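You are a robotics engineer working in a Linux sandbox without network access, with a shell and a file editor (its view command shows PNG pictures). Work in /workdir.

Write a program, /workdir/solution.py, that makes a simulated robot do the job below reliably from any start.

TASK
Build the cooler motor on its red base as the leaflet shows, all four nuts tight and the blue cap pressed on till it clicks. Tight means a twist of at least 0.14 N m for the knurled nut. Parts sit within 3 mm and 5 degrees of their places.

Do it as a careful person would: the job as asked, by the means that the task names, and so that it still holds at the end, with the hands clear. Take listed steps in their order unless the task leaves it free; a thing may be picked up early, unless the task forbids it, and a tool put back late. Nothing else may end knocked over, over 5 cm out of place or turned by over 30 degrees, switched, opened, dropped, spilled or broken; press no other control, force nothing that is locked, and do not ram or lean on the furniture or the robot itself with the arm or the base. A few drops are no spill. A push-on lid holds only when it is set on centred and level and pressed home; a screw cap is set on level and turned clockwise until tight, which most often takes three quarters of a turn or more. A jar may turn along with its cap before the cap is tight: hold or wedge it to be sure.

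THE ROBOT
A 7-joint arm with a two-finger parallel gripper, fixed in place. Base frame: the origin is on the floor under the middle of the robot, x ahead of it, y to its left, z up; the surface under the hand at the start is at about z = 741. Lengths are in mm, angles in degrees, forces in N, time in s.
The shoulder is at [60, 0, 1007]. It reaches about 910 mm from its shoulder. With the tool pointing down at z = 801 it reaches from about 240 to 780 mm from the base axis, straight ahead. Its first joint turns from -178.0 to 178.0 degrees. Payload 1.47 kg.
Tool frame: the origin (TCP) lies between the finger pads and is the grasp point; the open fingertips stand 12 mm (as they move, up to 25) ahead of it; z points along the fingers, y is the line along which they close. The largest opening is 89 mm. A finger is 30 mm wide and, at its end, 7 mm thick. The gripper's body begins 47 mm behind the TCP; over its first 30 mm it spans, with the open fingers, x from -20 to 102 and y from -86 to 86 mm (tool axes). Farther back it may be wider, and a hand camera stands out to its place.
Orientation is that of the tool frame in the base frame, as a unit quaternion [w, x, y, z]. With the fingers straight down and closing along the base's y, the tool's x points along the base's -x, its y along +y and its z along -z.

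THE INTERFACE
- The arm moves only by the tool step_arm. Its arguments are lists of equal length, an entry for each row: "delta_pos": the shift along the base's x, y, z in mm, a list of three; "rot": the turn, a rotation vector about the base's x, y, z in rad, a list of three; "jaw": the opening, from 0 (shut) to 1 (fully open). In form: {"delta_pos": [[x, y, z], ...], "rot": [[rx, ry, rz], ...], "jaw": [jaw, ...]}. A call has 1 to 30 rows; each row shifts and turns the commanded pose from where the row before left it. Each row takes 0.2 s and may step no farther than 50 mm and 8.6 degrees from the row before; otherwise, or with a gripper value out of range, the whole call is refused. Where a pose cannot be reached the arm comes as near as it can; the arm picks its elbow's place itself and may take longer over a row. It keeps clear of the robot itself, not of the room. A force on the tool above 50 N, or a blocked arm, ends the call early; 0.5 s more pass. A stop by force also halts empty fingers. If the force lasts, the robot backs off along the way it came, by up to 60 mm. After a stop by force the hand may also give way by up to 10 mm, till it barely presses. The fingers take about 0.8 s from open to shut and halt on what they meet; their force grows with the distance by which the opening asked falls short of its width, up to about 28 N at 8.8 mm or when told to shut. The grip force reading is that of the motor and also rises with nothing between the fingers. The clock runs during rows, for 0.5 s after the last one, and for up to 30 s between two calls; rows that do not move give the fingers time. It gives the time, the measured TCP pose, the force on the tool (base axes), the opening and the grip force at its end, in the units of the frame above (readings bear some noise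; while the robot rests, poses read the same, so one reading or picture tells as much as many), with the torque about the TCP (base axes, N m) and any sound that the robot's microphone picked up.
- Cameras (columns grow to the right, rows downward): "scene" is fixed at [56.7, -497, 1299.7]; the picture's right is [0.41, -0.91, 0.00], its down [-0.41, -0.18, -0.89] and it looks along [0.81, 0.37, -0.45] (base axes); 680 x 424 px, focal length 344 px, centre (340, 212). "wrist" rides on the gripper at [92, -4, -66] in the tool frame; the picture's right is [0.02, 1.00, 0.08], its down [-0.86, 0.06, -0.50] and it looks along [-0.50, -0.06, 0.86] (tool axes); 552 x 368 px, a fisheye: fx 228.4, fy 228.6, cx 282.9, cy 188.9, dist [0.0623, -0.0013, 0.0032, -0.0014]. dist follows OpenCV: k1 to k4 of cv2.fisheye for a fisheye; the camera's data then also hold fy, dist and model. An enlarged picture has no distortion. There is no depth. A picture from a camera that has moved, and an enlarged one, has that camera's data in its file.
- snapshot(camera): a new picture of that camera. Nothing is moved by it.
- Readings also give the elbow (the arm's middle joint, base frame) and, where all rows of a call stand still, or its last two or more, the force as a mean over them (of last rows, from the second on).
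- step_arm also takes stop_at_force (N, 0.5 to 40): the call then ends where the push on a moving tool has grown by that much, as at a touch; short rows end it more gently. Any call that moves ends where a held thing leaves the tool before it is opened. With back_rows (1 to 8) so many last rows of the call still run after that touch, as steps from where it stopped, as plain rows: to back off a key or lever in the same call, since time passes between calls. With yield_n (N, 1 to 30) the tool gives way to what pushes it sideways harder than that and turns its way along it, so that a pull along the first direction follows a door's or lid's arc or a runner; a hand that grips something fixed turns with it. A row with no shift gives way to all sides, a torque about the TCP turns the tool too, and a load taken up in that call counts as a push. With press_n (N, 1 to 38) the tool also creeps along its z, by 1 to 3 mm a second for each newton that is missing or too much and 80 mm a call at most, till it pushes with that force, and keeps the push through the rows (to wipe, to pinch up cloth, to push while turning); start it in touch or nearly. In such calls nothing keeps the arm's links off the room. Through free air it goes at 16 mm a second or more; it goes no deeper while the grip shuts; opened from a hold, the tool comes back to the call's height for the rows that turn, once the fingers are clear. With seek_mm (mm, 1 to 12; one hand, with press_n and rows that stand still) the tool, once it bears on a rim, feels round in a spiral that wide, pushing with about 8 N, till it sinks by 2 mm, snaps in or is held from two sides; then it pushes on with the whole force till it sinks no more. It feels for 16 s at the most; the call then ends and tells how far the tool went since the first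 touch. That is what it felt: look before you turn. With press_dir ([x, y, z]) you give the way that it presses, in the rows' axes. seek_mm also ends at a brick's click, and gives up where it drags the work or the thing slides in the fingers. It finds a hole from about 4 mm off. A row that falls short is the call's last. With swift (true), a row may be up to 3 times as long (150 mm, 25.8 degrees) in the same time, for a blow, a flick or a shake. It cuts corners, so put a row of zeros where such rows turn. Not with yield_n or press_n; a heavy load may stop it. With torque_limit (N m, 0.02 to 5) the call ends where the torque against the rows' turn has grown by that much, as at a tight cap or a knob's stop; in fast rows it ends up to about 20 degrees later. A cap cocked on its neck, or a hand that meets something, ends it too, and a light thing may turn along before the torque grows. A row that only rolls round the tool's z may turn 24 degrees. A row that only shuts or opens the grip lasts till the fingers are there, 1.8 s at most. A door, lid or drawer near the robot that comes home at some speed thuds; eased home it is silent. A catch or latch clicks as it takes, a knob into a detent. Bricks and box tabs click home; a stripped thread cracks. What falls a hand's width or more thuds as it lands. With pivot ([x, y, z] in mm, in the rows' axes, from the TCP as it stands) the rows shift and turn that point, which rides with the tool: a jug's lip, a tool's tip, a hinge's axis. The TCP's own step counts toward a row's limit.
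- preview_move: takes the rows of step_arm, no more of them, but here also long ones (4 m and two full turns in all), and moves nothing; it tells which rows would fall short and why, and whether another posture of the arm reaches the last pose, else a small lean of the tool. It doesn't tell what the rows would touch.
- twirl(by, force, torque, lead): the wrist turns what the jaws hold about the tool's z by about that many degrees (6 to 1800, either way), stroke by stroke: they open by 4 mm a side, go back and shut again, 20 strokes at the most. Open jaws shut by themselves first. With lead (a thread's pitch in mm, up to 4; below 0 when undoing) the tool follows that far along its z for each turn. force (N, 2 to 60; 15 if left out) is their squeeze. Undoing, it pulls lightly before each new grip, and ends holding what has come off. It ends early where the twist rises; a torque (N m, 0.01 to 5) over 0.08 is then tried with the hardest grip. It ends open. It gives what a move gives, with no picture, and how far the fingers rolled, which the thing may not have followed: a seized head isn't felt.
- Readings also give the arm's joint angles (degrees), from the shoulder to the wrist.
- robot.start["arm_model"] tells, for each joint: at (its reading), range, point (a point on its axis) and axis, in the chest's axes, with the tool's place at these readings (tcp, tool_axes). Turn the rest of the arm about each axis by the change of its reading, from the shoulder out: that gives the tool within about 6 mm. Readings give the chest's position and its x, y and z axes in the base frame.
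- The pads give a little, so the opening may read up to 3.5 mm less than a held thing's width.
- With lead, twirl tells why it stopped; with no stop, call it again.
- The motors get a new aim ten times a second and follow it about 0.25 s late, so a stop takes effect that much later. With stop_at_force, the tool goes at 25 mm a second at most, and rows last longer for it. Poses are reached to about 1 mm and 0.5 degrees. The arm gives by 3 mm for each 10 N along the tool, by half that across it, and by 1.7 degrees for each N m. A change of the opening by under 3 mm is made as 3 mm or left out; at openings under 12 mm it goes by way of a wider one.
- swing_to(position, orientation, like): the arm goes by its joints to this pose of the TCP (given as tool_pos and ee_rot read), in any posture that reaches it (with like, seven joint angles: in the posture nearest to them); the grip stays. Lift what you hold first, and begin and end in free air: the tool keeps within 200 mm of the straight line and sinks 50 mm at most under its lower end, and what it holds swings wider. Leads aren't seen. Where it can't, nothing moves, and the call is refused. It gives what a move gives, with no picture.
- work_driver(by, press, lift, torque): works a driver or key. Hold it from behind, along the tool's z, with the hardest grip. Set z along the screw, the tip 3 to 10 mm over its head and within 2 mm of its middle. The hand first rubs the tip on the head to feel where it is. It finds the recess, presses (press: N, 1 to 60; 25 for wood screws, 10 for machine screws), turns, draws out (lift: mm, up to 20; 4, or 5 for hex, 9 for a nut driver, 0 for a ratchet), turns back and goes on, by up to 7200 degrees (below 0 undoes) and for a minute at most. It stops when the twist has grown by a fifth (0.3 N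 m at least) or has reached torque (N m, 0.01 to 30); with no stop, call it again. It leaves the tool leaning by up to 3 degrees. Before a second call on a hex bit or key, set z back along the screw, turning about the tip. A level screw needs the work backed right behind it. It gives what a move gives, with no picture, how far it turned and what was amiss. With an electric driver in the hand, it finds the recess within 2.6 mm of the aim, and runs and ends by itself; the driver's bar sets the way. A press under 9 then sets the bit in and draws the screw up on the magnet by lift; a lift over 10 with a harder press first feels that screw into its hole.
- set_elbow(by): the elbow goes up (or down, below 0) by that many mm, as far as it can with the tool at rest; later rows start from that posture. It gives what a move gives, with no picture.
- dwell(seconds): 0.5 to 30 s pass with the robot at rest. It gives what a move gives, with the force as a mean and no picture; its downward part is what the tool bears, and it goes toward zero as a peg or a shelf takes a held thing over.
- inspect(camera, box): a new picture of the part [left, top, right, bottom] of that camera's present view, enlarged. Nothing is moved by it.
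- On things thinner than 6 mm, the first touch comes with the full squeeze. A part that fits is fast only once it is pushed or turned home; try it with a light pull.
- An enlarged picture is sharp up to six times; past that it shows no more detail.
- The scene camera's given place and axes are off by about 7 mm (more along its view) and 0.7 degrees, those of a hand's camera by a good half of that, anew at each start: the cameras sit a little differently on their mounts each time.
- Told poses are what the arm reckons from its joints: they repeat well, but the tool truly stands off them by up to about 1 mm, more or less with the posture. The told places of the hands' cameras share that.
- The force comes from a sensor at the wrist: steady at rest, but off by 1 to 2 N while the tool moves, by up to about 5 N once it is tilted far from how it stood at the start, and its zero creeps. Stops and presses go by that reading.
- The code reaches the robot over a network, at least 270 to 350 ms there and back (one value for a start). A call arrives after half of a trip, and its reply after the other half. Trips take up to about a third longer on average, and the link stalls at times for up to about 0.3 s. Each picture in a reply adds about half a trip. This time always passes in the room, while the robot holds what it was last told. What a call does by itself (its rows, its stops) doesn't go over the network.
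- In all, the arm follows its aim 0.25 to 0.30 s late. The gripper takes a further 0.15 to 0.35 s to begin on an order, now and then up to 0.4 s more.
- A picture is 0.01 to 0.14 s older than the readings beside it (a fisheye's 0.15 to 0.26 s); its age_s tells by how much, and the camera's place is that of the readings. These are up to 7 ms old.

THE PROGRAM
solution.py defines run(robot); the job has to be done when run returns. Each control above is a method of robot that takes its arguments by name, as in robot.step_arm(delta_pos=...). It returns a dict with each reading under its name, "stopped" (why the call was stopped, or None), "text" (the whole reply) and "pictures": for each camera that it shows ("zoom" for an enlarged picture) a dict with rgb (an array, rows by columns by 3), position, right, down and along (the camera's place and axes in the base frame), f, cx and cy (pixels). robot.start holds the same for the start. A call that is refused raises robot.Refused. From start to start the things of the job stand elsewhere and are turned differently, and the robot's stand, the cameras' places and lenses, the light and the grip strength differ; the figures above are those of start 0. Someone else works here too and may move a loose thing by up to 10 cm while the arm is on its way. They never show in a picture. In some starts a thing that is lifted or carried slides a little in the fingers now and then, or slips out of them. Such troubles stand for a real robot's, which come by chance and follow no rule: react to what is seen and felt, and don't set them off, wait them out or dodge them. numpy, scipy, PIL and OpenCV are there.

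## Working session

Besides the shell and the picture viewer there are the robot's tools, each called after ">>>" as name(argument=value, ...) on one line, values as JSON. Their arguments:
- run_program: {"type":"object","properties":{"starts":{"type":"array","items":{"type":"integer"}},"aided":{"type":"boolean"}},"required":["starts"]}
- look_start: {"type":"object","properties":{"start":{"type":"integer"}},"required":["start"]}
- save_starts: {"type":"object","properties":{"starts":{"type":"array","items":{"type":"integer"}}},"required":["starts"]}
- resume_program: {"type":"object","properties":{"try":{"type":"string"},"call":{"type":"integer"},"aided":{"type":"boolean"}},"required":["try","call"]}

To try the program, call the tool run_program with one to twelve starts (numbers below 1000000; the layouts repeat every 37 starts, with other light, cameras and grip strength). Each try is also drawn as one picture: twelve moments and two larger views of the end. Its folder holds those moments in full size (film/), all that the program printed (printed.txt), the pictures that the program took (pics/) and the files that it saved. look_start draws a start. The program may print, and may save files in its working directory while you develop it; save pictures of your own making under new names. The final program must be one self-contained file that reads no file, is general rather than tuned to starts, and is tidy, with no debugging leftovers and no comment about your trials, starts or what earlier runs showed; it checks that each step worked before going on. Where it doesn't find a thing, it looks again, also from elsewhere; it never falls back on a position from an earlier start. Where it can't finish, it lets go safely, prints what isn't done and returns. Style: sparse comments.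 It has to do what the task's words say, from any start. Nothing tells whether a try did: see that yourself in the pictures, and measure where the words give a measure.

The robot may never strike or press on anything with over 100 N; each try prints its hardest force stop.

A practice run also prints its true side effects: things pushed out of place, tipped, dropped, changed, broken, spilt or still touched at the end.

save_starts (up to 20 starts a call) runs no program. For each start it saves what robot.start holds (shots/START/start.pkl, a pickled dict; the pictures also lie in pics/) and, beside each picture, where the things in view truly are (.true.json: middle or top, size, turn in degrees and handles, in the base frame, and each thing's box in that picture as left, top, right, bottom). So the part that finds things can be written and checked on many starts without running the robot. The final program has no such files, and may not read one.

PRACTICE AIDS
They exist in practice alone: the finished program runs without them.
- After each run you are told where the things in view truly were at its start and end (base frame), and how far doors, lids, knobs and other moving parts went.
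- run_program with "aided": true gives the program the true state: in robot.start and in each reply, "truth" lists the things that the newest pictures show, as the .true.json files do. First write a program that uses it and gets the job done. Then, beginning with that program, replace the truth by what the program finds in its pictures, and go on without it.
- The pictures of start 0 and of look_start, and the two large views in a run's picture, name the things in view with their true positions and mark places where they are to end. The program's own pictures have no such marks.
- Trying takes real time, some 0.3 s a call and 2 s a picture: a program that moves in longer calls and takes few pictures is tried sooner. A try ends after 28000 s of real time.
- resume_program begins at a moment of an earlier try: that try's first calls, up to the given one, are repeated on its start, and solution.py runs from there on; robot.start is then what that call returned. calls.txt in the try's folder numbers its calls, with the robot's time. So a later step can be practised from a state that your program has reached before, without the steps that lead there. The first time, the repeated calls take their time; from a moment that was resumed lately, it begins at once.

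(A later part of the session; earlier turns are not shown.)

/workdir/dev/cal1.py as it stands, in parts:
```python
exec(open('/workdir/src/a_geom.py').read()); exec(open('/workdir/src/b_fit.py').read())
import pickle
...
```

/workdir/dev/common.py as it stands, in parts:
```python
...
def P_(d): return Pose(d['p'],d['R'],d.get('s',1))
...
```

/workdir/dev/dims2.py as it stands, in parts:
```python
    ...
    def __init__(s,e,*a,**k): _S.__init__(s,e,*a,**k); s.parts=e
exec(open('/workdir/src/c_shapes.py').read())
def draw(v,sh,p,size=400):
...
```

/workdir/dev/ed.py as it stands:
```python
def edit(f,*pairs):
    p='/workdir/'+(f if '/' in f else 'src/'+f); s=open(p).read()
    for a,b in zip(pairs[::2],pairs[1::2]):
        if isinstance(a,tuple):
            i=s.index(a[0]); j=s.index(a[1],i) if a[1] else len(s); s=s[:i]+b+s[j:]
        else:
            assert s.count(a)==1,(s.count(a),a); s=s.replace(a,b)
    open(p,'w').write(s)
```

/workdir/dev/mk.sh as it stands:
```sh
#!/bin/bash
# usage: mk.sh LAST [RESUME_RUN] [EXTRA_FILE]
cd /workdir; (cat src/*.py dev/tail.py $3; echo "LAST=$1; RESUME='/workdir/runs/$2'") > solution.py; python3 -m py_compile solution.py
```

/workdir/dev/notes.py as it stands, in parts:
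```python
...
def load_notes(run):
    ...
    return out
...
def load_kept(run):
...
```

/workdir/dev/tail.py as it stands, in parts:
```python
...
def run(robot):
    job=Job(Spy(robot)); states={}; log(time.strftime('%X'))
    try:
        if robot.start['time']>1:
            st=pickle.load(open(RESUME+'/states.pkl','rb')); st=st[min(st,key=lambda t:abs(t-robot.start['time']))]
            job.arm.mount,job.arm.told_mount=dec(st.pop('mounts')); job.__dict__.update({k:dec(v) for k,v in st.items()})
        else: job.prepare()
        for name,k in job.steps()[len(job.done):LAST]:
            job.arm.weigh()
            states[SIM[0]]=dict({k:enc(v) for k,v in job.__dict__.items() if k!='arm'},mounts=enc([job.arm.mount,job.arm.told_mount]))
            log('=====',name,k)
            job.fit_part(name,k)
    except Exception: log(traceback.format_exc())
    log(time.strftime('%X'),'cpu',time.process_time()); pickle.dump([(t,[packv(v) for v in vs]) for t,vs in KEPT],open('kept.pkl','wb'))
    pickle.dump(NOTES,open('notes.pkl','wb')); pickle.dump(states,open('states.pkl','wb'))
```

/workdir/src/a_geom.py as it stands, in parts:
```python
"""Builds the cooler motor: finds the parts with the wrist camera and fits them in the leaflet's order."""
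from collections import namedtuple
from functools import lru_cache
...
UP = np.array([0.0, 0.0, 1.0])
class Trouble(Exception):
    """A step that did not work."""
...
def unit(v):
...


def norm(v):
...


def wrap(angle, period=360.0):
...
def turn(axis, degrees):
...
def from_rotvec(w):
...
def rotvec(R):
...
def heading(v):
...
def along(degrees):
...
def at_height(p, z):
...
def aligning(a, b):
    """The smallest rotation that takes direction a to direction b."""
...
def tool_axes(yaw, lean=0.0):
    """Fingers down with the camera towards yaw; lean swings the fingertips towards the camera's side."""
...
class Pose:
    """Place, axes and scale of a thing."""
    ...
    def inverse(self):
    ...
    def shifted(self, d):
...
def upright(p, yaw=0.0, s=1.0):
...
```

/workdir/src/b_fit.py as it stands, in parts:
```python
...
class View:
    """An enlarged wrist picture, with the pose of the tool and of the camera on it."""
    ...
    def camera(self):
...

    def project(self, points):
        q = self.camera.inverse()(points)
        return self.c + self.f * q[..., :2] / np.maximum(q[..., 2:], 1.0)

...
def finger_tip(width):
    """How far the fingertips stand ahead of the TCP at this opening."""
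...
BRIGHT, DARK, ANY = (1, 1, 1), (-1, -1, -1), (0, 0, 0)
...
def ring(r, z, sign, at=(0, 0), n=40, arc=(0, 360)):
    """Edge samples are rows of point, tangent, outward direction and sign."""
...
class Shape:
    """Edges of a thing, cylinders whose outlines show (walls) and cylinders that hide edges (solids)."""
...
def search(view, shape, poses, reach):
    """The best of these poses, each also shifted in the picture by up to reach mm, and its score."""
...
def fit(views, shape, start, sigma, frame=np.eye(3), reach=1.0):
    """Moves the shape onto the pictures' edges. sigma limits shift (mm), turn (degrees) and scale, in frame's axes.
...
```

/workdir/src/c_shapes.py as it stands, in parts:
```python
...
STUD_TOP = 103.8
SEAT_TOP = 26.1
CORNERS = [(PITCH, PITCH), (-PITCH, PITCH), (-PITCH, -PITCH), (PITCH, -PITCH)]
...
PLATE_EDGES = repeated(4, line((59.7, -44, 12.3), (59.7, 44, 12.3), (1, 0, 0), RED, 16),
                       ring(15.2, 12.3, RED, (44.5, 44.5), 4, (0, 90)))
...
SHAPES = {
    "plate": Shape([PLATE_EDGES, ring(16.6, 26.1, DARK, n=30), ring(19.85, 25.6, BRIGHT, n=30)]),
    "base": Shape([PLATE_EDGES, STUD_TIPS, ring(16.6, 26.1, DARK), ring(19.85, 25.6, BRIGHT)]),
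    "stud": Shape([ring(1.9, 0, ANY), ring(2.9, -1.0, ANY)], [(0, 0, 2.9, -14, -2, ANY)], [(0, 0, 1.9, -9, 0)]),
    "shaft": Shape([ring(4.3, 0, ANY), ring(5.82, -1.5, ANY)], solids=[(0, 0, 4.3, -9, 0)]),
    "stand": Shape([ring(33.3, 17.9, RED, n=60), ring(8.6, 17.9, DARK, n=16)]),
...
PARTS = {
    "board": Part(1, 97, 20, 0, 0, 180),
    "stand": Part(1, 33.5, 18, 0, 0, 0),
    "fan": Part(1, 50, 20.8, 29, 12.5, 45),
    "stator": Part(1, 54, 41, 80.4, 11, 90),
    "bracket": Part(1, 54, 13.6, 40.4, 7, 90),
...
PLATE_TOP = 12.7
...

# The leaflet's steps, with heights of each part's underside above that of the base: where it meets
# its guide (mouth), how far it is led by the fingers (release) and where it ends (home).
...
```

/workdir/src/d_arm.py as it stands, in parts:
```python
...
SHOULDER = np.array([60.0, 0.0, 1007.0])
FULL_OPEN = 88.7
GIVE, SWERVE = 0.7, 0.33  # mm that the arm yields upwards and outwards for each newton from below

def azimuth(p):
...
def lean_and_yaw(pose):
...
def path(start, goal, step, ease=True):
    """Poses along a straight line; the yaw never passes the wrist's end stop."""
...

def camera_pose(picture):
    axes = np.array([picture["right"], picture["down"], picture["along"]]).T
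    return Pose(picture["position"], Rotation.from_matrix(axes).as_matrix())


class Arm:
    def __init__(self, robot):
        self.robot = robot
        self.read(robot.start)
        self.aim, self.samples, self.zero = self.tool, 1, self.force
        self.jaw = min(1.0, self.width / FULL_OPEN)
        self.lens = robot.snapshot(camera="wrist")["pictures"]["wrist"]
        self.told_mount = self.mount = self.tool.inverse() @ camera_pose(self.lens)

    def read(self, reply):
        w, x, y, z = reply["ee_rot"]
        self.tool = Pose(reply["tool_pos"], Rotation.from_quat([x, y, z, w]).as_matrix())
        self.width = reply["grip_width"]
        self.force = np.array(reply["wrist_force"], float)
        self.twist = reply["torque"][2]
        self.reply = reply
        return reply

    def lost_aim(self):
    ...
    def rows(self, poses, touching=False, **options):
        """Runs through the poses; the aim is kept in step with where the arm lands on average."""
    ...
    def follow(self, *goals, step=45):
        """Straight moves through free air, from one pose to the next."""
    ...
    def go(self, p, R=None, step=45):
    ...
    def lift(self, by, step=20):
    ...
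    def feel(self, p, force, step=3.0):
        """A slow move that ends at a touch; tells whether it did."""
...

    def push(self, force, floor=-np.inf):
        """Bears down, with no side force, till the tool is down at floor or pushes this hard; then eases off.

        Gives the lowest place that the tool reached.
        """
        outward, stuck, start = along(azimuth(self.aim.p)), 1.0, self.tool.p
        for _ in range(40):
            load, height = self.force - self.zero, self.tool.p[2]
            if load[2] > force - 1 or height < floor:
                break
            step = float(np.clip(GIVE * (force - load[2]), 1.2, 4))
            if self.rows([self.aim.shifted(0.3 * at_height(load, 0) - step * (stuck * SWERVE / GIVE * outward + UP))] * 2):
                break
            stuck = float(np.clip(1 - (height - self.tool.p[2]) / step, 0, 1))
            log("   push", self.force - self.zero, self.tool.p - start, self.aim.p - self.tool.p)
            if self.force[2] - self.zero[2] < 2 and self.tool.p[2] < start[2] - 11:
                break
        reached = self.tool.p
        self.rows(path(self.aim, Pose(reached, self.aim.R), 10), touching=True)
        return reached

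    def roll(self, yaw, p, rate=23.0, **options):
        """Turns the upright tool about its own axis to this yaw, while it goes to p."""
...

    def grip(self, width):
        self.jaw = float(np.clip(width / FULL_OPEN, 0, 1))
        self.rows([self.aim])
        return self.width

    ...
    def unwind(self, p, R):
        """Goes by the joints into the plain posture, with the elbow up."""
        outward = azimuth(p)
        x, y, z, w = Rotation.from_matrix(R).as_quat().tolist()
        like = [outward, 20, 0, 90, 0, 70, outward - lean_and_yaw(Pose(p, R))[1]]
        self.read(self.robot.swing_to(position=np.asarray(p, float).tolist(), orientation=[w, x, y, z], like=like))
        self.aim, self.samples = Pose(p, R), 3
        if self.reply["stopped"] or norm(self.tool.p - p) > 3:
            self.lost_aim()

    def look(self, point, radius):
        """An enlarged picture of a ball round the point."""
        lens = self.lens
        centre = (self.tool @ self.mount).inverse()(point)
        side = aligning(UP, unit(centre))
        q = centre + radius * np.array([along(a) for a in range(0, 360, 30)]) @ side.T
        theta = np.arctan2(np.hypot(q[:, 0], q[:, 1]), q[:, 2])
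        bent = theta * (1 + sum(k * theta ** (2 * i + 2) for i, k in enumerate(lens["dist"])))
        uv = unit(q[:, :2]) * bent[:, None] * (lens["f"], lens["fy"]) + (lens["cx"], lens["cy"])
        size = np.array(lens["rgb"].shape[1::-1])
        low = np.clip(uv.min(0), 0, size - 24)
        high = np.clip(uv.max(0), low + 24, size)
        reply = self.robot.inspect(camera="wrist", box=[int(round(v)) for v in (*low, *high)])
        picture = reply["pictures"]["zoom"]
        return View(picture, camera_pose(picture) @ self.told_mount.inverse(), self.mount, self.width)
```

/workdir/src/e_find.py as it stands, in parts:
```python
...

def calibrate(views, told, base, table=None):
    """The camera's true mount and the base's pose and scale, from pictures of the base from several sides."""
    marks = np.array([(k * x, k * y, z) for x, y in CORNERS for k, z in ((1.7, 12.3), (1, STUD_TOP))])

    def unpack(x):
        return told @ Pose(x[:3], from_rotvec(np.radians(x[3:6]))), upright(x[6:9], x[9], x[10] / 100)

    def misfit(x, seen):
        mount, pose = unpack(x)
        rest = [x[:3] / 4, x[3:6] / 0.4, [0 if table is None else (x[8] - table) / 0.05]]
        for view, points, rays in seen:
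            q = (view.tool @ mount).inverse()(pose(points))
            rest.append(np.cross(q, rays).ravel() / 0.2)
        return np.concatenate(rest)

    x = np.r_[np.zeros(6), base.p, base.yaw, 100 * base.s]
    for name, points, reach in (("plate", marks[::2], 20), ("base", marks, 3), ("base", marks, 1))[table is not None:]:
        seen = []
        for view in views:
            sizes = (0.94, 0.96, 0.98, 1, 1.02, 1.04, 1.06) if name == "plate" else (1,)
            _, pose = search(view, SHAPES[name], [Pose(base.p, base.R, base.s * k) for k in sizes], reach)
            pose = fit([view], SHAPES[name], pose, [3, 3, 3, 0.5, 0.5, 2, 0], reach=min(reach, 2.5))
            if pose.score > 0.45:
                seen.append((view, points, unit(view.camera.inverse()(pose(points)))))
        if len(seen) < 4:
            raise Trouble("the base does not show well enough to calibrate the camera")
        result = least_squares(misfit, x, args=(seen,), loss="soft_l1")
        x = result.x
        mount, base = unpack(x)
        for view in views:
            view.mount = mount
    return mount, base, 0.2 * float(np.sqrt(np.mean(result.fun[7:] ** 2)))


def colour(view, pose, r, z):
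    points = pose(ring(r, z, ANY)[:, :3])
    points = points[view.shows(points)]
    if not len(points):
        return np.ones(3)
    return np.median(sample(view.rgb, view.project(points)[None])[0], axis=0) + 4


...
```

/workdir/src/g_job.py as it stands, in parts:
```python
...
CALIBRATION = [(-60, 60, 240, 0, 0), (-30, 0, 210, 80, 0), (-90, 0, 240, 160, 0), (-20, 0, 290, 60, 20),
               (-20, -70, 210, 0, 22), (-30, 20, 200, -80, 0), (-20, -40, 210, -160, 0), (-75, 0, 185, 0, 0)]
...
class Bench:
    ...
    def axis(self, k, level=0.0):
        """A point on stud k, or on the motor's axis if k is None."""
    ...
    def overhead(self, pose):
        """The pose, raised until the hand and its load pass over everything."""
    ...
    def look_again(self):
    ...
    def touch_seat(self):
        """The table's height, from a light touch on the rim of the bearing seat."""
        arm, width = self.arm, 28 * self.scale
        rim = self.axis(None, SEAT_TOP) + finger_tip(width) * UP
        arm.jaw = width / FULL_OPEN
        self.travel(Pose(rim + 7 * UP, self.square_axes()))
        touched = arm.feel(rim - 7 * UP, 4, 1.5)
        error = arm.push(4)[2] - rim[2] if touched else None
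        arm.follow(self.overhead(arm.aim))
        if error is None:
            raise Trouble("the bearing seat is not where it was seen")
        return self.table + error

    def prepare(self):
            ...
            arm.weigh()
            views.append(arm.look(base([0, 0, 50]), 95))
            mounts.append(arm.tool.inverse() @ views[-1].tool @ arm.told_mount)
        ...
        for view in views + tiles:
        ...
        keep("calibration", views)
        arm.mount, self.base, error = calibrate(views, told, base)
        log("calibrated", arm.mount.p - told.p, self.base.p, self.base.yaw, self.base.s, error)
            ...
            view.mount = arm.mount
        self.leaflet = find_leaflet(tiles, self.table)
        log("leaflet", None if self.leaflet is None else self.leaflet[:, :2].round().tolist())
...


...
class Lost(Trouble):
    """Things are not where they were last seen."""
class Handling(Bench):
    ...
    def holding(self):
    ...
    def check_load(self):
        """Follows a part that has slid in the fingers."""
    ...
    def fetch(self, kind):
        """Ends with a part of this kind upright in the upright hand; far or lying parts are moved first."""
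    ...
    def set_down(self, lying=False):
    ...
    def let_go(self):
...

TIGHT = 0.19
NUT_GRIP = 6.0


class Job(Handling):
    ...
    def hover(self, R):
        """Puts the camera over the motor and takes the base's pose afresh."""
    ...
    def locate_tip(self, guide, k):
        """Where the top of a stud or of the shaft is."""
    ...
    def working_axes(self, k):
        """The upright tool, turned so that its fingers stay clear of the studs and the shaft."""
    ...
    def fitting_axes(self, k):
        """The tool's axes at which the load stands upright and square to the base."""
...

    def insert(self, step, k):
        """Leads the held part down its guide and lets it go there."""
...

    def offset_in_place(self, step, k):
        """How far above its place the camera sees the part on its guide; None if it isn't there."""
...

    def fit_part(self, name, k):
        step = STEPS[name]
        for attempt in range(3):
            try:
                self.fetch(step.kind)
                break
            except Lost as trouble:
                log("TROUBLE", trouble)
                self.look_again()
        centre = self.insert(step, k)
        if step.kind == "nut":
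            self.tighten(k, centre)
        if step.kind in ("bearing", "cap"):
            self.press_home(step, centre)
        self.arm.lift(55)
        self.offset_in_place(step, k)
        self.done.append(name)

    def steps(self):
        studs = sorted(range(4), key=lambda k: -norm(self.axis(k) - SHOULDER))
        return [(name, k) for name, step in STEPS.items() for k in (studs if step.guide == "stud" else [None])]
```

View /workdir/pics/a.png

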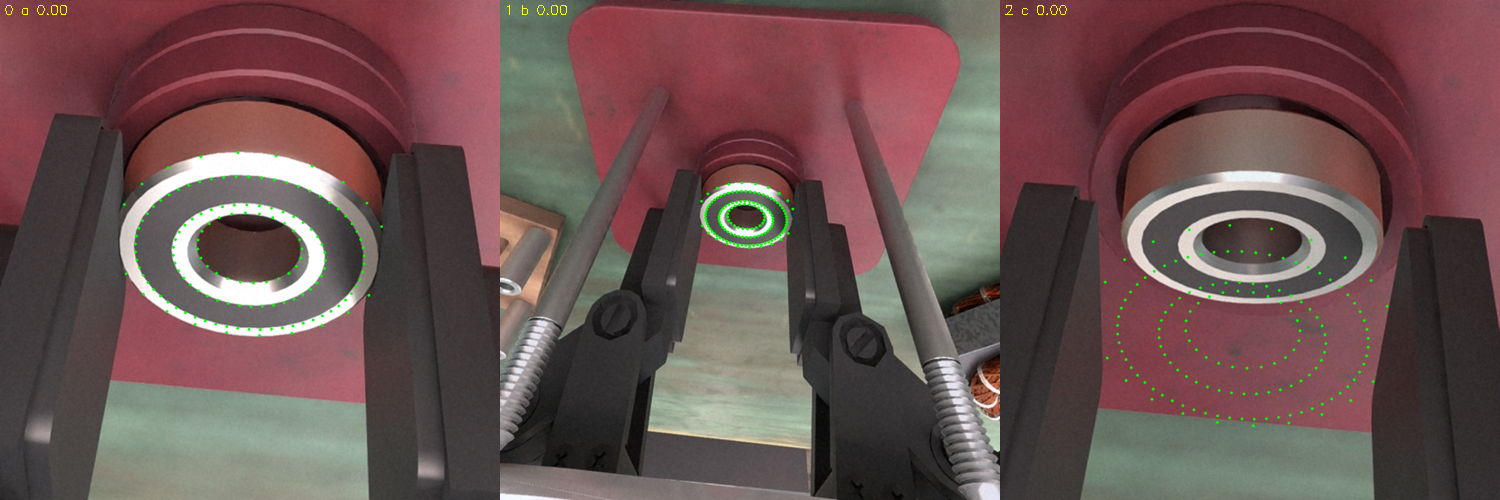

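```bash
cd /workdir && cat > /tmp/e.py <<'EOF'
import sys; sys.path.insert(0,'dev')
from ed import edit
edit('d_arm.py',
'''def camera_pose(picture):''','''def slanted(pose, slant):
    """The true pose of a tool that leans by slant (degrees, round its outward and sideways axes) more than it reads."""
    return Pose(pose.p, from_rotvec(turn(UP, azimuth(pose.p)) @ np.radians([*slant, 0])) @ pose.R)


def camera_pose(picture):''',
'''        self.robot = robot
''','''        self.robot, self.slant = robot, (0, 0)
''',
'''self.tool = Pose(reply["tool_pos"], Rotation.from_quat([x, y, z, w]).as_matrix())''',
'''self.tool = slanted(Pose(reply["tool_pos"], Rotation.from_quat([x, y, z, w]).as_matrix()), self.slant)''',
'self.aim, self.samples = Pose(p, R), 3','self.aim, self.samples = slanted(Pose(p, R), self.slant), 3',
'''        return View(picture, camera_pose(picture) @ self.told_mount.inverse(), self.mount, self.width)''',
'''        tool = slanted(camera_pose(picture) @ self.told_mount.inverse(), self.slant)
        return View(picture, tool, self.mount, self.width)''')
edit('e_find.py',
('def calibrate(','def colour(view'),
'''def calibrate(views, told, base, table=None):
    """The camera's true mount, the tool's slant and the base's pose, from pictures of the base from several sides."""
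    marks = np.array([(k * x, k * y, z) for x, y in CORNERS for k, z in ((1.7, 12.3), (1, STUD_TOP))])

    def unpack(x):
        return told @ Pose(x[:3], from_rotvec(np.radians(x[3:6]))), x[6:8], upright(x[8:11], x[11], x[12] / 100)

    def misfit(x, seen):
        mount, slant, pose = unpack(x)
        rest = [x[:3] / 4, x[3:8] / 0.4, [0 if table is None else (x[10] - table) / 0.05]]
        for view, points, rays in seen:
            q = view.corrected(mount, slant).camera.inverse()(pose(points))
            rest.append(np.cross(q, rays).ravel() / 0.2)
        return np.concatenate(rest)

    x = np.r_[np.zeros(8), base.p, base.yaw, 100 * base.s]
    for name, points, reach in (("plate", marks[::2], 20), ("base", marks, 3), ("base", marks, 1)):
        mount, slant, base = unpack(x)
        sizes = (0.94, 0.96, 0.98, 1, 1.02, 1.04, 1.06) if name == "plate" else (1,)
        seen = []
        for raw in views:
            view = raw.corrected(mount, slant)
            _, pose = search(view, SHAPES[name], [Pose(base.p, base.R, base.s * k) for k in sizes], reach)
            pose = fit([view], SHAPES[name], pose, [3, 3, 3, 0.5, 0.5, 2, 0], reach=min(reach, 2.5))
            if pose.score > 0.45:
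                seen.append((raw, points, unit(view.camera.inverse()(pose(points)))))
        if len(seen) < 5:
            raise Trouble("the base does not show well enough to calibrate the camera")
        result = least_squares(misfit, x, args=(seen,), loss="soft_l1")
        x = result.x
    log("calibrated", x, 0.2 * float(np.sqrt(np.mean(result.fun[9:] ** 2))))
    if np.sqrt(np.mean(result.fun[9:] ** 2)) > 2:
        raise Trouble("the pictures of the base do not agree")
    return unpack(x)


''')
edit('b_fit.py','''    def project(self, points):''','''    def corrected(self, mount, slant):
        view = copy.copy(self)
        view.tool, view.mount = slanted(self.tool, slant), mount
        return view

    def project(self, points):''')
edit('a_geom.py','from collections import namedtuple','import copy\nfrom collections import namedtuple')
EOF
python3 /tmp/e.py; cat >> dev/common.py <<'EOF'
def log(*a): print(*a)
EOF
cat > dev/t1.py <<'EOF'
exec(open('/workdir/dev/notes.py').read())
for s in (0,1,3,6):
    K=dict(load_kept(f'013_start{s}')[:2]); views=K['calibration']
    st=pickle.load(open(f'runs/013_start{s}/states.pkl','rb')); st=st[min(st)]
    mount,told=[P_(m[1]) for m in st['mounts']]; base=P_(st['base'][1])
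    T=[t for t in json.load(open(f'shots/{s}/pics/000_scene.true.json'))['things']]
    print(s,[ (t['centre'],t['foot_top_z']) for t in T if t['name']=='motor base'])
    t0=time.time(); calibrate(views,told,base); print(time.time()-t0)
    mount,slant,base=calibrate(views,told,base,base.p[2]-0.5)
    E=[]
    for v,c in zip(views,CALIBRATION):
        f=fit([v.corrected(mount,slant)],SHAPES['base'],base,[3,3,3,1,1,2,0],reach=1.5)
        E.append(np.r_[f([0,0,50])-base([0,0,50]),np.degrees(rotvec(f.R@base.R.T))])
    print('   ',np.mean(E,0),np.std(E,0))
EOF
python3 dev/t1.py
```

```text
0 [([597.0, -34.0, 793.0], [741.0, 846.0])]
calibrated [  2.93  -3.11   3.16   0.04  -0.29   0.44  -0.     0.04 597.45 -33.64 742.31   1.7  100.91] 0.09531292464601254
1.8450336456298828
calibrated [  2.97  -3.52   3.59   0.04  -0.28   0.37   0.01   0.05 597.53 -33.54 741.14   1.76 101.11] 0.10729270117852521
    [ 0.04 -0.    0.04  0.    0.    0.  ] [0.15 0.05 0.35 0.05 0.08 0.02]
1 [([606.0, -10.0, 795.0], [743.0, 848.0])]
calibrated [  3.04  -1.52  -5.66   0.02  -0.1    0.63  -0.11  -0.02 605.62  -9.8  743.61  -2.24 101.04] 0.1086161024336479
1.7696504592895508
calibrated [  3.07  -2.01  -5.24   0.02  -0.1    0.56  -0.08  -0.01 605.72  -9.67 742.38  -2.17 101.25] 0.12029897564082315
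    [ 0.01 -0.07  0.03  0.01  0.04  0.  ] [0.13 0.13 0.32 0.1  0.15 0.02]
3 [([595.0, -3.0, 790.0], [740.0, 841.0])]
calibrated [ -1.11   0.97  -1.31   0.25   0.05  -0.39   0.     0.06 595.05  -3.59 740.51   9.83  96.94] 0.08971214068237576
1.6002075672149658
calibrated [ -1.09   0.74  -1.02   0.25   0.05  -0.44   0.02   0.07 595.1   -3.5  739.71   9.87  97.08] 0.0949648885712417
    [-0.02 -0.04  0.01 -0.03 -0.04 -0.  ] [0.08 0.09 0.31 0.04 0.05 0.03]
6 [([616.0, -76.0, 783.0], [731.0, 834.0])]
calibrated [  4.71  -1.81   1.97   0.12   0.14  -0.21  -0.15   0.11 617.45 -75.21 732.15  85.63  99.4 ] 0.1751914172978031
1.5717463493347168
calibrated [  4.71  -1.93   2.08   0.12   0.15  -0.23  -0.15   0.12 617.47 -75.19 731.84  85.64  99.45] 0.17441809780952297
    [ 0.07 -0.07 -0.03  0.03 -0.12  0.01] [0.29 0.19 0.44 0.07 0.14 0.03]
```

```bash
cd /workdir && cat > dev/t1.py <<'EOF'
exec(open('/workdir/dev/notes.py').read())
N=load_notes('016_start6'); M=load_notes('013_start6')
base=M[3][3]; print('hover',base.p,M[3][1].tool.p)
sh=Shape([PLATE_EDGES,ring(16.6,26.1,ANY,arc=(20,170)),ring(19.85,25.6,ANY,arc=(20,170))],[(x,y,2.9,14,80,ANY) for x,y in CORNERS])
for tag,v,s,f,g in N:
    r=fit([v],sh,search(v,sh,[base],3)[1],[3,3,0,0,0,0,0],reach=0.7); r2=fit([v],sh,r,[3,3,3,1,1,1,0],reach=0.7)
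    print(tag,v.tool.p,np.degrees(rotvec(aligning(-UP,v.tool.R[:,2]))),r.p,r.score,r2([0,0,26]),np.degrees(rotvec(r2.R@base.R.T)),r2.score)
v=M[5][1]; sh=Shape([ring(16.6,26.1,DARK),ring(19.85,25.6,ANY)]); r=fit([v],sh,search(v,sh,[base],3)[1],[3,3,0,0,0,0,0],reach=0.7); print('55 up',r.p,r.score)
for s in (0,1,3,6):
    E=[]
    M=load_notes(f'013_start{s}')
    for a,b in zip(M,M[1:]):
        if a[0].startswith('spot') and b[0].startswith('spot'):
            az=azimuth(b[3].p); d=turn(UP,-az)@(b[3].p-a[3].p); E.append([norm((b[3].p-SHOULDER)[:2]),wrap(b[1].tool.yaw-az),*d[:2]])
    print(s,' '.join('(%d %d: %.1f %.1f)'%tuple(e) for e in E))
import pickle; d=pickle.load(open('shots/6/start.pkl','rb')); print(d['arm_model'])
EOF
python3 dev/t1.py
```

```text
hover [618.21 -74.84 732.34] [540.23 -69.35 936.77]
a [619.74 -75.25 788.07] [ 0.05 -0.98  0.  ] [618.05 -74.51 732.34] 0.19286472215630074 [616.86 -74.62 757.97] [ 0.   -0.48  0.03] 0.28210866110106125
b [619.78 -75.26 788.1 ] [ 0.05 -1.02  0.  ] [617.93 -74.85 732.34] 0.42738215663638374 [617.9  -75.04 758.12] [-0.31 -0.12  0.1 ] 0.4969793446356827
c [619.8  -75.47 799.86] [ 0.08 -0.86  0.  ] [618.19 -74.75 732.34] 0.43204448365538045 [618.87 -74.92 758.91] [ 0.15 -0.21 -0.  ] 0.4478649021837593
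55 up [617.44 -75.84 732.34] 0.4861203083570393
0 (689 -20: -0.4 -0.1) (587 -29: -0.3 -0.1) (495 -10: -0.0 -0.3) (513 20: 0.1 0.1) (525 -9: -0.4 -0.4) (500 -73: 0.2 -0.8) (564 0: 0.2 -0.1) (544 59: -0.1 -0.1) (551 0: -0.2 -0.2) (554 -29: -0.2 -0.2) (574 0: -0.0 -0.2) (644 -15: 0.3 -0.2) (733 30: 0.1 -0.2) (639 0: -0.0 -0.5)
1 (703 0: 0.4 -0.4) (569 -60: -0.1 0.2) (586 30: -0.2 -0.6) (559 60: -0.0 -0.4) (577 -9: 0.1 -0.2) (419 -70: 0.6 -0.4)
3 (695 0: 0.2 0.1) (585 -9: -0.2 0.5) (563 60: 0.2 0.8) (551 69: -0.1 0.2) (517 0: 0.0 -0.0) (455 -27: 0.4 -0.3) (639 0: -1.5 0.1) (530 0: 0.8 0.1) (571 19: -0.1 0.0) (555 -59: -0.0 -0.6) (552 0: 0.1 0.2) (739 0: 0.4 -0.6) (580 -13: 0.3 -0.6) (725 0: 0.0 -0.3) (600 0: 0.4 -0.1)
6 (696 0: -0.9 -0.7) (452 19: -0.4 -0.4) (590 -59: -0.5 0.3) (554 70: -0.7 -0.6) (557 -80: -0.2 -0.1) (500 -17: -0.2 -0.7)
{'at': [77.82, -46.02, -42.68, 118.9, -29.29, 97.19, -138.99], 'range': [[-175.0, 175.0], [-116.0, 118.0], [-175.0, 175.0], [-3.0, 181.0], [-175.0, 175.0], [-95.0, 178.0], [-175.0, 175.0]], 'point': [[60.0, 0.0, 0.0], [60.0, 0.0, 0.0], [15.5, -206.1, 203.5], [55.9, -187.4, 231.2], [330.6, 1.4, 341.8], [330.6, 1.4, 341.8], [387.9, 51.7, 245.0]], 'axis': [[0.0, 0.0, 1.0], [-0.9775, 0.2111, 0.0], [-0.1519, -0.7034, 0.6944], [-0.6193, 0.6152, 0.4878], [0.7478, 0.6516, 0.1275], [-0.6572, 0.7537, 0.0029], [0.0, 0.0038, -1.0]], 'slides': [False, False, False, False, False, False, False], 'tcp': [387.9, 52.2, 95.2], 'tool_axes': [[-1.0, -0.0013, 0.0], [-0.0013, 1.0, 0.0038], [0.0, 0.0038, -1.0]]}
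```

```bash
cd /workdir && cat > dev/t1.py <<'EOF'
exec(open('/workdir/dev/notes.py').read())
for s in (6,0,3):
    M=load_notes(f'013_start{s}')
    print(s,' '.join('%s(%.1f %.1f)'%(t[:4],*np.degrees(rotvec(aligning(-UP,v.tool.R[:,2])))[:2]) for t,v,*_ in M[:27] if t[:4] not in ('hand','stud')))
M=load_notes('015_start0')
print(' '.join('%s(%.1f %.1f)'%(t[:4],*np.degrees(rotvec(aligning(-UP,v.tool.R[:,2])))[:2]) for t,v,*_ in M[4:]))
EOF
python3 dev/t1.py
```

```text
6 spot(-0.0 -0.1) spot(-0.0 -0.1) base(0.3 0.0) fitt(0.1 0.2) spot(0.1 -0.4) spot(-0.0 -0.2) base(-0.1 -0.4) fitt(0.2 -0.6) spot(0.1 -0.0) spot(0.1 0.0) base(0.0 0.1) fitt(0.0 0.1) spot(-0.1 -0.1) spot(-0.1 -0.1) base(0.2 0.1) fitt(0.1 0.0)
0 spot(-0.2 0.0) spot(0.1 -0.2) base(0.0 -0.1) fitt(0.1 0.3) spot(-0.1 0.1) spot(-0.1 0.1) base(0.2 0.0) fitt(0.2 0.0) spot(0.2 0.3) spot(-0.1 -0.1) base(-0.0 -0.1) fitt(-0.0 -0.1) spot(0.0 0.0) spot(0.0 0.0) base(0.3 -0.1) fitt(-0.1 -1.5)
3 spot(-0.0 0.2) spot(0.1 -0.1) base(-0.0 -0.4) fitt(-0.1 -0.0) spot(-0.1 -0.3) spot(-0.1 -0.2) base(-0.1 -0.1) fitt(-0.1 -0.0) spot(-0.2 0.1) spot(-0.2 -0.0) base(0.1 -0.0) fitt(0.0 -0.0) spot(-0.1 -0.1) spot(-0.1 -0.1) base(0.1 -0.1) fitt(0.2 -0.0)
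spot(0.3 0.1) spot(0.3 0.1) hand(0.0 -0.0) base(0.1 -0.1) shaf(0.1 -0.1) hand(0.1 -0.1) 175(0.1 -0.1) 151(0.1 -0.1) 147.(0.1 -0.1) 146(0.1 -0.1) 144.(0.1 -0.2) 143(0.1 -0.1) 12N(0.3 -0.0) open(0.4 0.0) lift(0.3 0.0) 39N(0.3 0.0) end(0.3 0.0)
```

```bash
cd /workdir && cat > dev/t1.py <<'EOF'
exec(open('/workdir/dev/notes.py').read())
def log(*a): pass
for s in (0,1,3,6):
    K=dict(load_kept(f'013_start{s}')[:2]); views=K['calibration']
    st=pickle.load(open(f'runs/013_start{s}/states.pkl','rb')); st=st[min(st)]
    mount0,told=[P_(m[1]) for m in st['mounts']]; base=P_(st['base'][1])
    M=load_notes(f'013_start{s}')
    for name,(mount,slant,b) in (('old',(mount0,(0,0),base)),('slant',calibrate(views,told,base,base.p[2])),('slant-.5',calibrate(views,told,base,base.p[2]-0.5))):
        E=[]
        for a,c in zip(M,M[1:]):
            if a[0].startswith('spot') and c[0].startswith('spot'):
                ps=[fit([n[1].corrected(mount,slant)],n[2],n[3].shifted((b.p[2]-base.p[2])*UP),[3,3,0,0,0,5,0],reach=1).p for n in (a,c)]
                E.append((turn(UP,-azimuth(ps[0]))@(ps[1]-ps[0]))[:2])
        print(s,name,np.mean(E,0),np.std(E,0))
EOF
python3 dev/t1.py
```

```text
0 old [-0.07 -0.23] [0.2  0.21]
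0 slant [ 0.06 -0.23] [0.2  0.21]
0 slant-.5 [-0.17 -0.3 ] [0.25 0.17]
1 old [ 0.13 -0.33] [0.29 0.24]
1 slant [ 0.16 -0.09] [0.27 0.2 ]
1 slant-.5 [ 0.01 -0.14] [0.33 0.34]
3 old [ 0.06 -0.04] [0.5  0.38]
3 slant [ 0.24 -0.04] [0.5  0.38]
3 slant-.5 [ 0.02 -0.13] [0.53 0.31]
6 old [-0.5  -0.37] [0.26 0.36]
6 slant [-0.19  0.05] [0.25 0.35]
6 slant-.5 [-0.39  0.04] [0.26 0.53]
```

```bash
cd /workdir && cat > /tmp/e.py <<'EOF'
import sys; sys.path.insert(0,'dev')
from ed import edit
edit('d_arm.py',
'GIVE, SWERVE = 0.7, 0.33  # mm that the arm yields upwards and outwards for each newton from below',
'GIVE = 0.7  # mm that the arm yields for each newton from below',
'        self.robot, self.slant = robot, (0, 0)\n','        self.robot, self.slant, self.sounds = robot, (0, 0), ""\n',
'        self.reply = reply\n','        self.sounds += str(reply.get("heard") or "")\n        self.reply = reply\n',
'def slanted(pose, slant):','''def roll(start, yaw, p, rate=23.0):
    """Poses that turn the upright tool round its own axis to this yaw, while it goes to p."""
    by = yaw - lean_and_yaw(start)[1]
    return [Pose(start.p + t * (p - start.p), start.R @ turn(UP, -t * by))
            for t in np.linspace(0, 1, int(abs(by) / rate) + 2)[1:]]


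def slanted(pose, slant):''',
('    def push(self, force','    def grip('),
'''    def push(self, force, floor):
        """Bears down until the tool is at floor or pushes this hard, then eases off; gives the height reached.

        Under load the arm also yields outwards, so the aim is led inwards to keep the side force near zero.
        """
        reach = self.aim.p - SHOULDER
        lead, stuck, start = along(heading(reach)) * (reach[2] - 50) / norm(reach[:2]), 0.7, self.tool.p
        for _ in range(40):
            load, height = self.force - self.zero, self.tool.p[2]
            if load[2] > force - 1 or height < floor + 0.3:
                break
            step = float(np.clip(GIVE * (force - load[2]), 1.2, 6 if load[2] > 8 else 4))
            if self.rows([self.aim.shifted(0.3 * at_height(load, 0) + step * (stuck * lead - UP))] * 2):
                break
            stuck = float(np.clip(1 - (height - self.tool.p[2]) / step, 0.2, 1))
            log("   push", self.force - self.zero, self.tool.p - start, self.aim.p - self.tool.p)
        reached = self.tool.p
        self.rows(path(self.aim, Pose(reached, self.aim.R), 10, ease=False), touching=True)
        return reached[2]

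''')
edit('c_shapes.py',
("# The leaflet's steps",None),
'''# The leaflet's steps, with heights of each part's underside above that of the base: where it meets its guide (mouth),
# where it is surely on it (caught), how far it is led by the fingers (release) and where it ends (home).
Step = namedtuple("Step", "kind guide mouth caught release home")
SHAFT_TOP = 148.3
STEPS = {
    "lower bearing": Step("bearing", "seat", SEAT_TOP, 25.3, 23.0, 18.3),
    "lower spacer": Step("spacer", "stud", STUD_TOP, 98.0, 19.0, PLATE_TOP),
    "stator": Step("stator", "seat", 92.4, 86.0, 27.9, 27.9),
    "rotor": Step("rotor", "seat", 52.0, 24.0, 20.1, 20.1),
    "upper spacer": Step("spacer", "stud", STUD_TOP, 98.0, 56.9, 56.9),
    "bracket": Step("bracket", "shaft", SHAFT_TOP, 98.0, 83.4, 83.4),
    "upper bearing": Step("bearing", "shaft", SHAFT_TOP, 145.0, 142.0, 89.3),
    "nut": Step("nut", "stud", STUD_TOP, 98.5, 95.5, 89.2),
    "sleeve": Step("sleeve", "shaft", SHAFT_TOP, 145.0, 99.2, 99.2),
    "fan": Step("fan", "shaft", SHAFT_TOP, 145.0, 116.5, 116.5),
    "cap": Step("cap", "shaft", SHAFT_TOP, 146.3, 142.5, 137.3),
}
''')
edit('g_job.py',
'error = arm.push(4)[2] - rim[2]','error = arm.push(4, rim[2] - 8) - rim[2]',
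('        arm.mount, self.base, error = calibrate(views, told, base)','        self.leaflet = find_leaflet'),
'''        self.base = calibrate(views, told, base)[2]
        self.table, self.scale = self.base.p[2], self.base.s
        arm.mount, arm.slant, self.base = calibrate(views, told, self.base, self.touch_seat())
        self.table, self.scale = self.base.p[2], self.base.s
        tiles = [view.corrected(arm.mount, arm.slant) for view in tiles]
''',
'''TIGHT = 0.19
NUT_GRIP = 6.0
''','''PRESS = 42.0  # N
TIGHT = 0.17  # N m
PRESSED = ("bearing", "cap")
NUT_GRIP = 6.0
STROKE = 160.0
# Where to try for a guide, in mm outwards and sideways of where it is seen; a touch shoves the arm outwards.
NUDGES = [(-0.5, 0), (-2, 0), (-0.7, 1.5), (-0.7, -1.5), (1.2, 0)]


class Stuck(Trouble):
    """A part is on its guide but does not go home."""
''',
('    def insert(self, step, k):','    def offset_in_place'),
'''    def load_level(self):
        if not self.holding():
            raise Lost(f"the {self.load.kind} left the fingers")
        return self.level((self.arm.tool @ self.load.pose).p)

    def lower(self, step, entry, centre, R):
        """Lowers the held part at entry and leads it on towards centre, helping it over edges with a light push."""
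        arm = self.arm

        def place(level):
            share = np.clip((step.mouth - 6 - level) / 20, 0, 1)
            return at_height(entry + share * (centre - entry), self.height(level)) - R @ self.load.pose.p

        above = Pose(place(step.mouth + 4), R)
        arm.follow(Pose(at_height(above.p, max(above.p[2], arm.aim.p[2])), R), above)
        bends = [level for level in (step.mouth - 6, step.mouth - 26) if level > step.release + 3]
        for level in bends + [step.release - 1.2]:
            while self.load_level() > level + 2.5:
                arm.feel(place(level), 6)
                reached = self.load_level()
                log("down", level, reached, (arm.tool.p - place(level))[:2], arm.force - arm.zero)
                if reached > level + 2.5:
                    arm.push(11, place(max(reached - 8, step.release))[2])
                    log("PUSHED", self.load_level())
                    if self.load_level() > max(reached - 7, level + 2.5):
                        return self.load_level()
        return self.load_level()

    def insert(self, step, k):
        """Puts the held part on its guide; gives a point on the guide and the level that the part has reached."""
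        arm = self.arm
        self.hover(self.fitting_axes(k))
        entry = self.axis(k) if step.guide == "seat" else self.locate_tip(step.guide, k)
        centre = entry if step.guide == "stud" or "upper bearing" in self.done else self.axis(k)
        for nudge in NUDGES:
            self.check_load()
            nudge = turn(UP, azimuth(entry)) @ (*nudge, 0)
            level = self.lower(step, entry + nudge, centre + nudge / 2, self.fitting_axes(k))
            if level < step.caught:
                return centre, level
            arm.lift((step.mouth + 5 - level) * self.scale, 8)
        raise Trouble(f"the {step.kind} does not find its guide")

    def press_home(self, step, k, centre, level):
        """Pushes the part down from that level with the fingertips; gives how far it then stands above its place."""
        arm, part = self.arm, PARTS[step.kind]
        straddle = {"seat": 0, "stud": 8.5, "shaft": 15}[step.guide]
        width = {"stator": 62, "bracket": 32, "cap": 0}.get(step.kind, straddle) * self.scale
        top = at_height(centre, self.height(step.home + part.height) + finger_tip(width))
        over = top + (level - step.home + 5) * self.scale * UP
        if arm.aim.p[2] < over[2]:
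            arm.go(at_height(arm.aim.p, over[2]))
        arm.grip(width)
        arm.follow(Pose(at_height(over, arm.aim.p[2]), self.working_axes(k)))
        floor = top[2] - 4 if step.kind in PRESSED else top[2] + 1
        if not arm.feel(top - 4 * UP, 6) and arm.tool.p[2] < top[2] - 3:
            return -4.0
        return arm.push(PRESS, floor) - top[2]

    def seat(self, step, k, centre, level):
        """Lets go of the part and makes sure that it is home, by sight or else by touch."""
        arm, gap = self.arm, None
        self.let_go()
        for press in (step.kind in PRESSED or level > step.release + 2.5, True):
            if press:
                gap = self.press_home(step, k, centre, level)
                arm.lift(4)
                arm.grip(arm.width + 8)
            arm.lift(50)
            seen = self.offset_in_place(step, k)
            log("seat", level, gap, seen, arm.sounds)
            if gap is None and seen is not None and seen < 2.2:
                return
            if gap is not None and gap < -1.3 and seen is None:
                raise Lost(f"the {step.kind} is not on its guide")
            if gap is not None and gap < 2.2 and (step.kind != "cap" or "click" in arm.sounds):
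                return
            level = step.mouth if gap is None else step.home + gap
        raise Stuck(f"the {step.kind} does not go home")

    def tighten(self, k, centre, level):
        """Runs the held nut down in long strokes, then tightens it slowly with the fingers away from the shaft."""
        arm, home, outward = self.arm, STEPS["nut"].home, azimuth(centre)
        width = PARTS["nut"].width * self.scale
        self.load = None

        def hand(level):
            return at_height(centre, self.height(max(level, home) + NUT_GRIP) + finger_tip(width))

        def regrip(yaw):
            arm.jaw = (width + 5.5) / FULL_OPEN
            raised = Pose(hand(max(level, home + 4)), tool_axes(lean_and_yaw(arm.aim)[1]))
            poses = [arm.aim, raised] + roll(raised, yaw, raised.p)
            goal = Pose(hand(level), poses[-1].R)
            arm.rows(poses + [goal])
            log("regrip", arm.tool.p - goal.p, arm.force, arm.twist, arm.reply["joint angles"])
            if norm(arm.tool.p - goal.p) > 0.9:
                arm.lost_aim()
                arm.follow(goal)
            arm.jaw = 0.0

        for _ in range(14):
            yaw = lean_and_yaw(arm.aim)[1]
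            lower = hand(level - (yaw - outward + STROKE) / 360) - hand(level)
            stopped = arm.rows([arm.aim] + roll(arm.aim, outward - STROKE, arm.aim.p + lower), torque_limit=0.11)
            level -= (yaw - lean_and_yaw(arm.tool)[1]) / 360
            log("stroke", level, bool(stopped), arm.tool.p - hand(level), arm.force, arm.twist, arm.width)
            if abs(arm.width - width) > 3.5:
                raise Lost("the nut is not on its stud")
            if stopped or level < home - 1.5:
                regrip(outward + wrap(heading(centre - self.base.p) - outward, 180) + 50)
                self.offset_in_place(STEPS["nut"], k)
                if self.twist_home(100):
                    arm.grip(width + 5.5)
                    arm.lift(30)
                    seen = self.offset_in_place(STEPS["nut"], k)
                    if seen is not None and seen > 2.2:
                        raise Stuck("the nut has seized on its stud")
                    return
                level -= 100 / 360
            regrip(outward + STROKE)
        raise Stuck("the nut does not get tight")

    def twist_home(self, most):
        """Turns the gripped nut on in small steps; tells whether the twist at rest has reached that of a tight nut."""
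        arm = self.arm
        zero = arm.twist
        arm.grip(0)
        log("zero", zero, arm.twist)
        for _ in range(int(most / 5)):
            arm.rows(roll(arm.aim, lean_and_yaw(arm.aim)[1] - 5, arm.aim.p))
            log("twist", lean_and_yaw(arm.tool)[1], arm.twist - zero, arm.force, arm.width, arm.reply["grasp_force"])
            if arm.twist - zero > 0.3:
                break
        return True

''',
('    def fit_part(self','    def steps('),
'''    def fit_part(self, name, k):
        step = STEPS[name]
        for tries_left in range(4, -1, -1):
            try:
                self.fetch(step.kind)
                self.arm.sounds = ""
                centre, level = self.insert(step, k)
                if step.kind == "nut":
                    self.tighten(k, centre, level)
                else:
                    self.seat(step, k, centre, level)
                self.done.append(name)
                return
            except Trouble as trouble:
                log("TROUBLE", trouble)
                if isinstance(trouble, Stuck) or not tries_left:
                    raise
                self.recover()

    def recover(self):
        """Gets the hand clear and empty, and looks where things are now."""
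        self.arm.follow(self.overhead(self.arm.aim), step=15)
        if self.holding():
            self.set_down()
        self.load = None
        self.look_again()

''')
EOF
python3 /tmp/e.py && cat > dev/x1.py <<'EOF'
_steps=Job.steps
Job.steps=lambda self:(lambda s:s[:14]+s[17:])(_steps(self))
EOF
sed -i "s/job.arm.mount,job.arm.told_mount=dec(st.pop('mounts'));/job.arm.mount,job.arm.told_mount=dec(st.pop('mounts')); job.arm.slant=st.pop('slant',(0,0));/; s/mounts=enc(\[job.arm.mount,job.arm.told_mount\]))/mounts=enc([job.arm.mount,job.arm.told_mount]),slant=job.arm.slant)/" dev/tail.py && dev/mk.sh 20 013_start0 dev/x1.py
```

```text
(no output)
```

>>> resume_program(try="013_start0", call=317, aided=true)

```text
start 0: the program ran to its end; ended at 1425 s after 434 calls; force stops 0; side effects: wm cap is still touched; picture: runs/017_start0/film.png
truly, at the start (base frame, mm): motor base middle [597.0, -34.0, 793.0], turned -88.0 degrees; sealed bearing middle [785.0, 108.0, 746.0], turned -67.0 degrees; sealed bearing middle [722.0, 193.0, 746.0], turned -78.0 degrees; stud spacer middle [576.0, 204.0, 764.0], turned -118.0 degrees; stud spacer middle [550.0, 153.0, 764.0], turned 134.0 degrees; stud spacer middle [573.0, 112.0, 764.0], turned -122.0 degrees; stud spacer middle [546.0, 93.0, 764.0], turned 80.0 degrees; stud spacer middle [600.0, 196.0, 764.0], turned 86.0 degrees; stud spacer middle [623.0, 168.0, 764.0], turned 132.0 degrees; stud spacer middle [601.0, 108.0, 764.0], turned 9.0 degrees; stud spacer middle [599.0, 78.0, 764.0], turned 132.0 degrees; rewound stator middle [531.0, -167.0, 762.0], turned -93.0 degrees; motor rotor middle [522.0, -324.0, 806.0], turned -114.0 degrees; bearing bracket middle [673.0,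 -199.0, 748.0], turned -123.0 degrees; shaft sleeve middle [751.0, 147.0, 750.0], turned -81.0 degrees; cooling fan middle [672.0, -339.0, 751.0], turned -68.0 degrees
truly, at the end (base frame, mm): motor base middle [592.0, -36.0, 793.0], turned -90.0 degrees; stud spacer middle [560.0, -67.0, 812.0], turned -95.0 degrees; stud spacer middle [560.0, -67.0, 767.0], turned 67.0 degrees; stud spacer middle [560.0, -4.0, 767.0], turned -160.0 degrees; stud spacer middle [624.0, -3.0, 767.0], turned 24.0 degrees; stud spacer middle [560.0, -3.0, 812.0], turned 49.0 degrees; stud spacer middle [624.0, -68.0, 767.0], turned 108.0 degrees; stud spacer middle [624.0, -4.0, 812.0], turned 17.0 degrees; stud spacer middle [624.0, -67.0, 812.0], turned 46.0 degrees; rewound stator middle [592.0, -35.0, 789.0], turned 0.0 degrees; motor rotor middle [592.0, -35.0, 826.0], turned -79.0 degrees; bearing bracket middle [592.0, -35.0, 832.0], turned -90.0 degrees; cooling fan middle [591.0, -35.0, 869.0], turned -45.0 degrees; knurled nut middle [624.0, -68.0, 837.0], turned 152.0 degrees; knurled nut middle [715.0, 127.0, 747.0], turned -103.0 degrees; knurled nut middle [689.0, 57.0, 747.0], turned -87.0 degrees
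```

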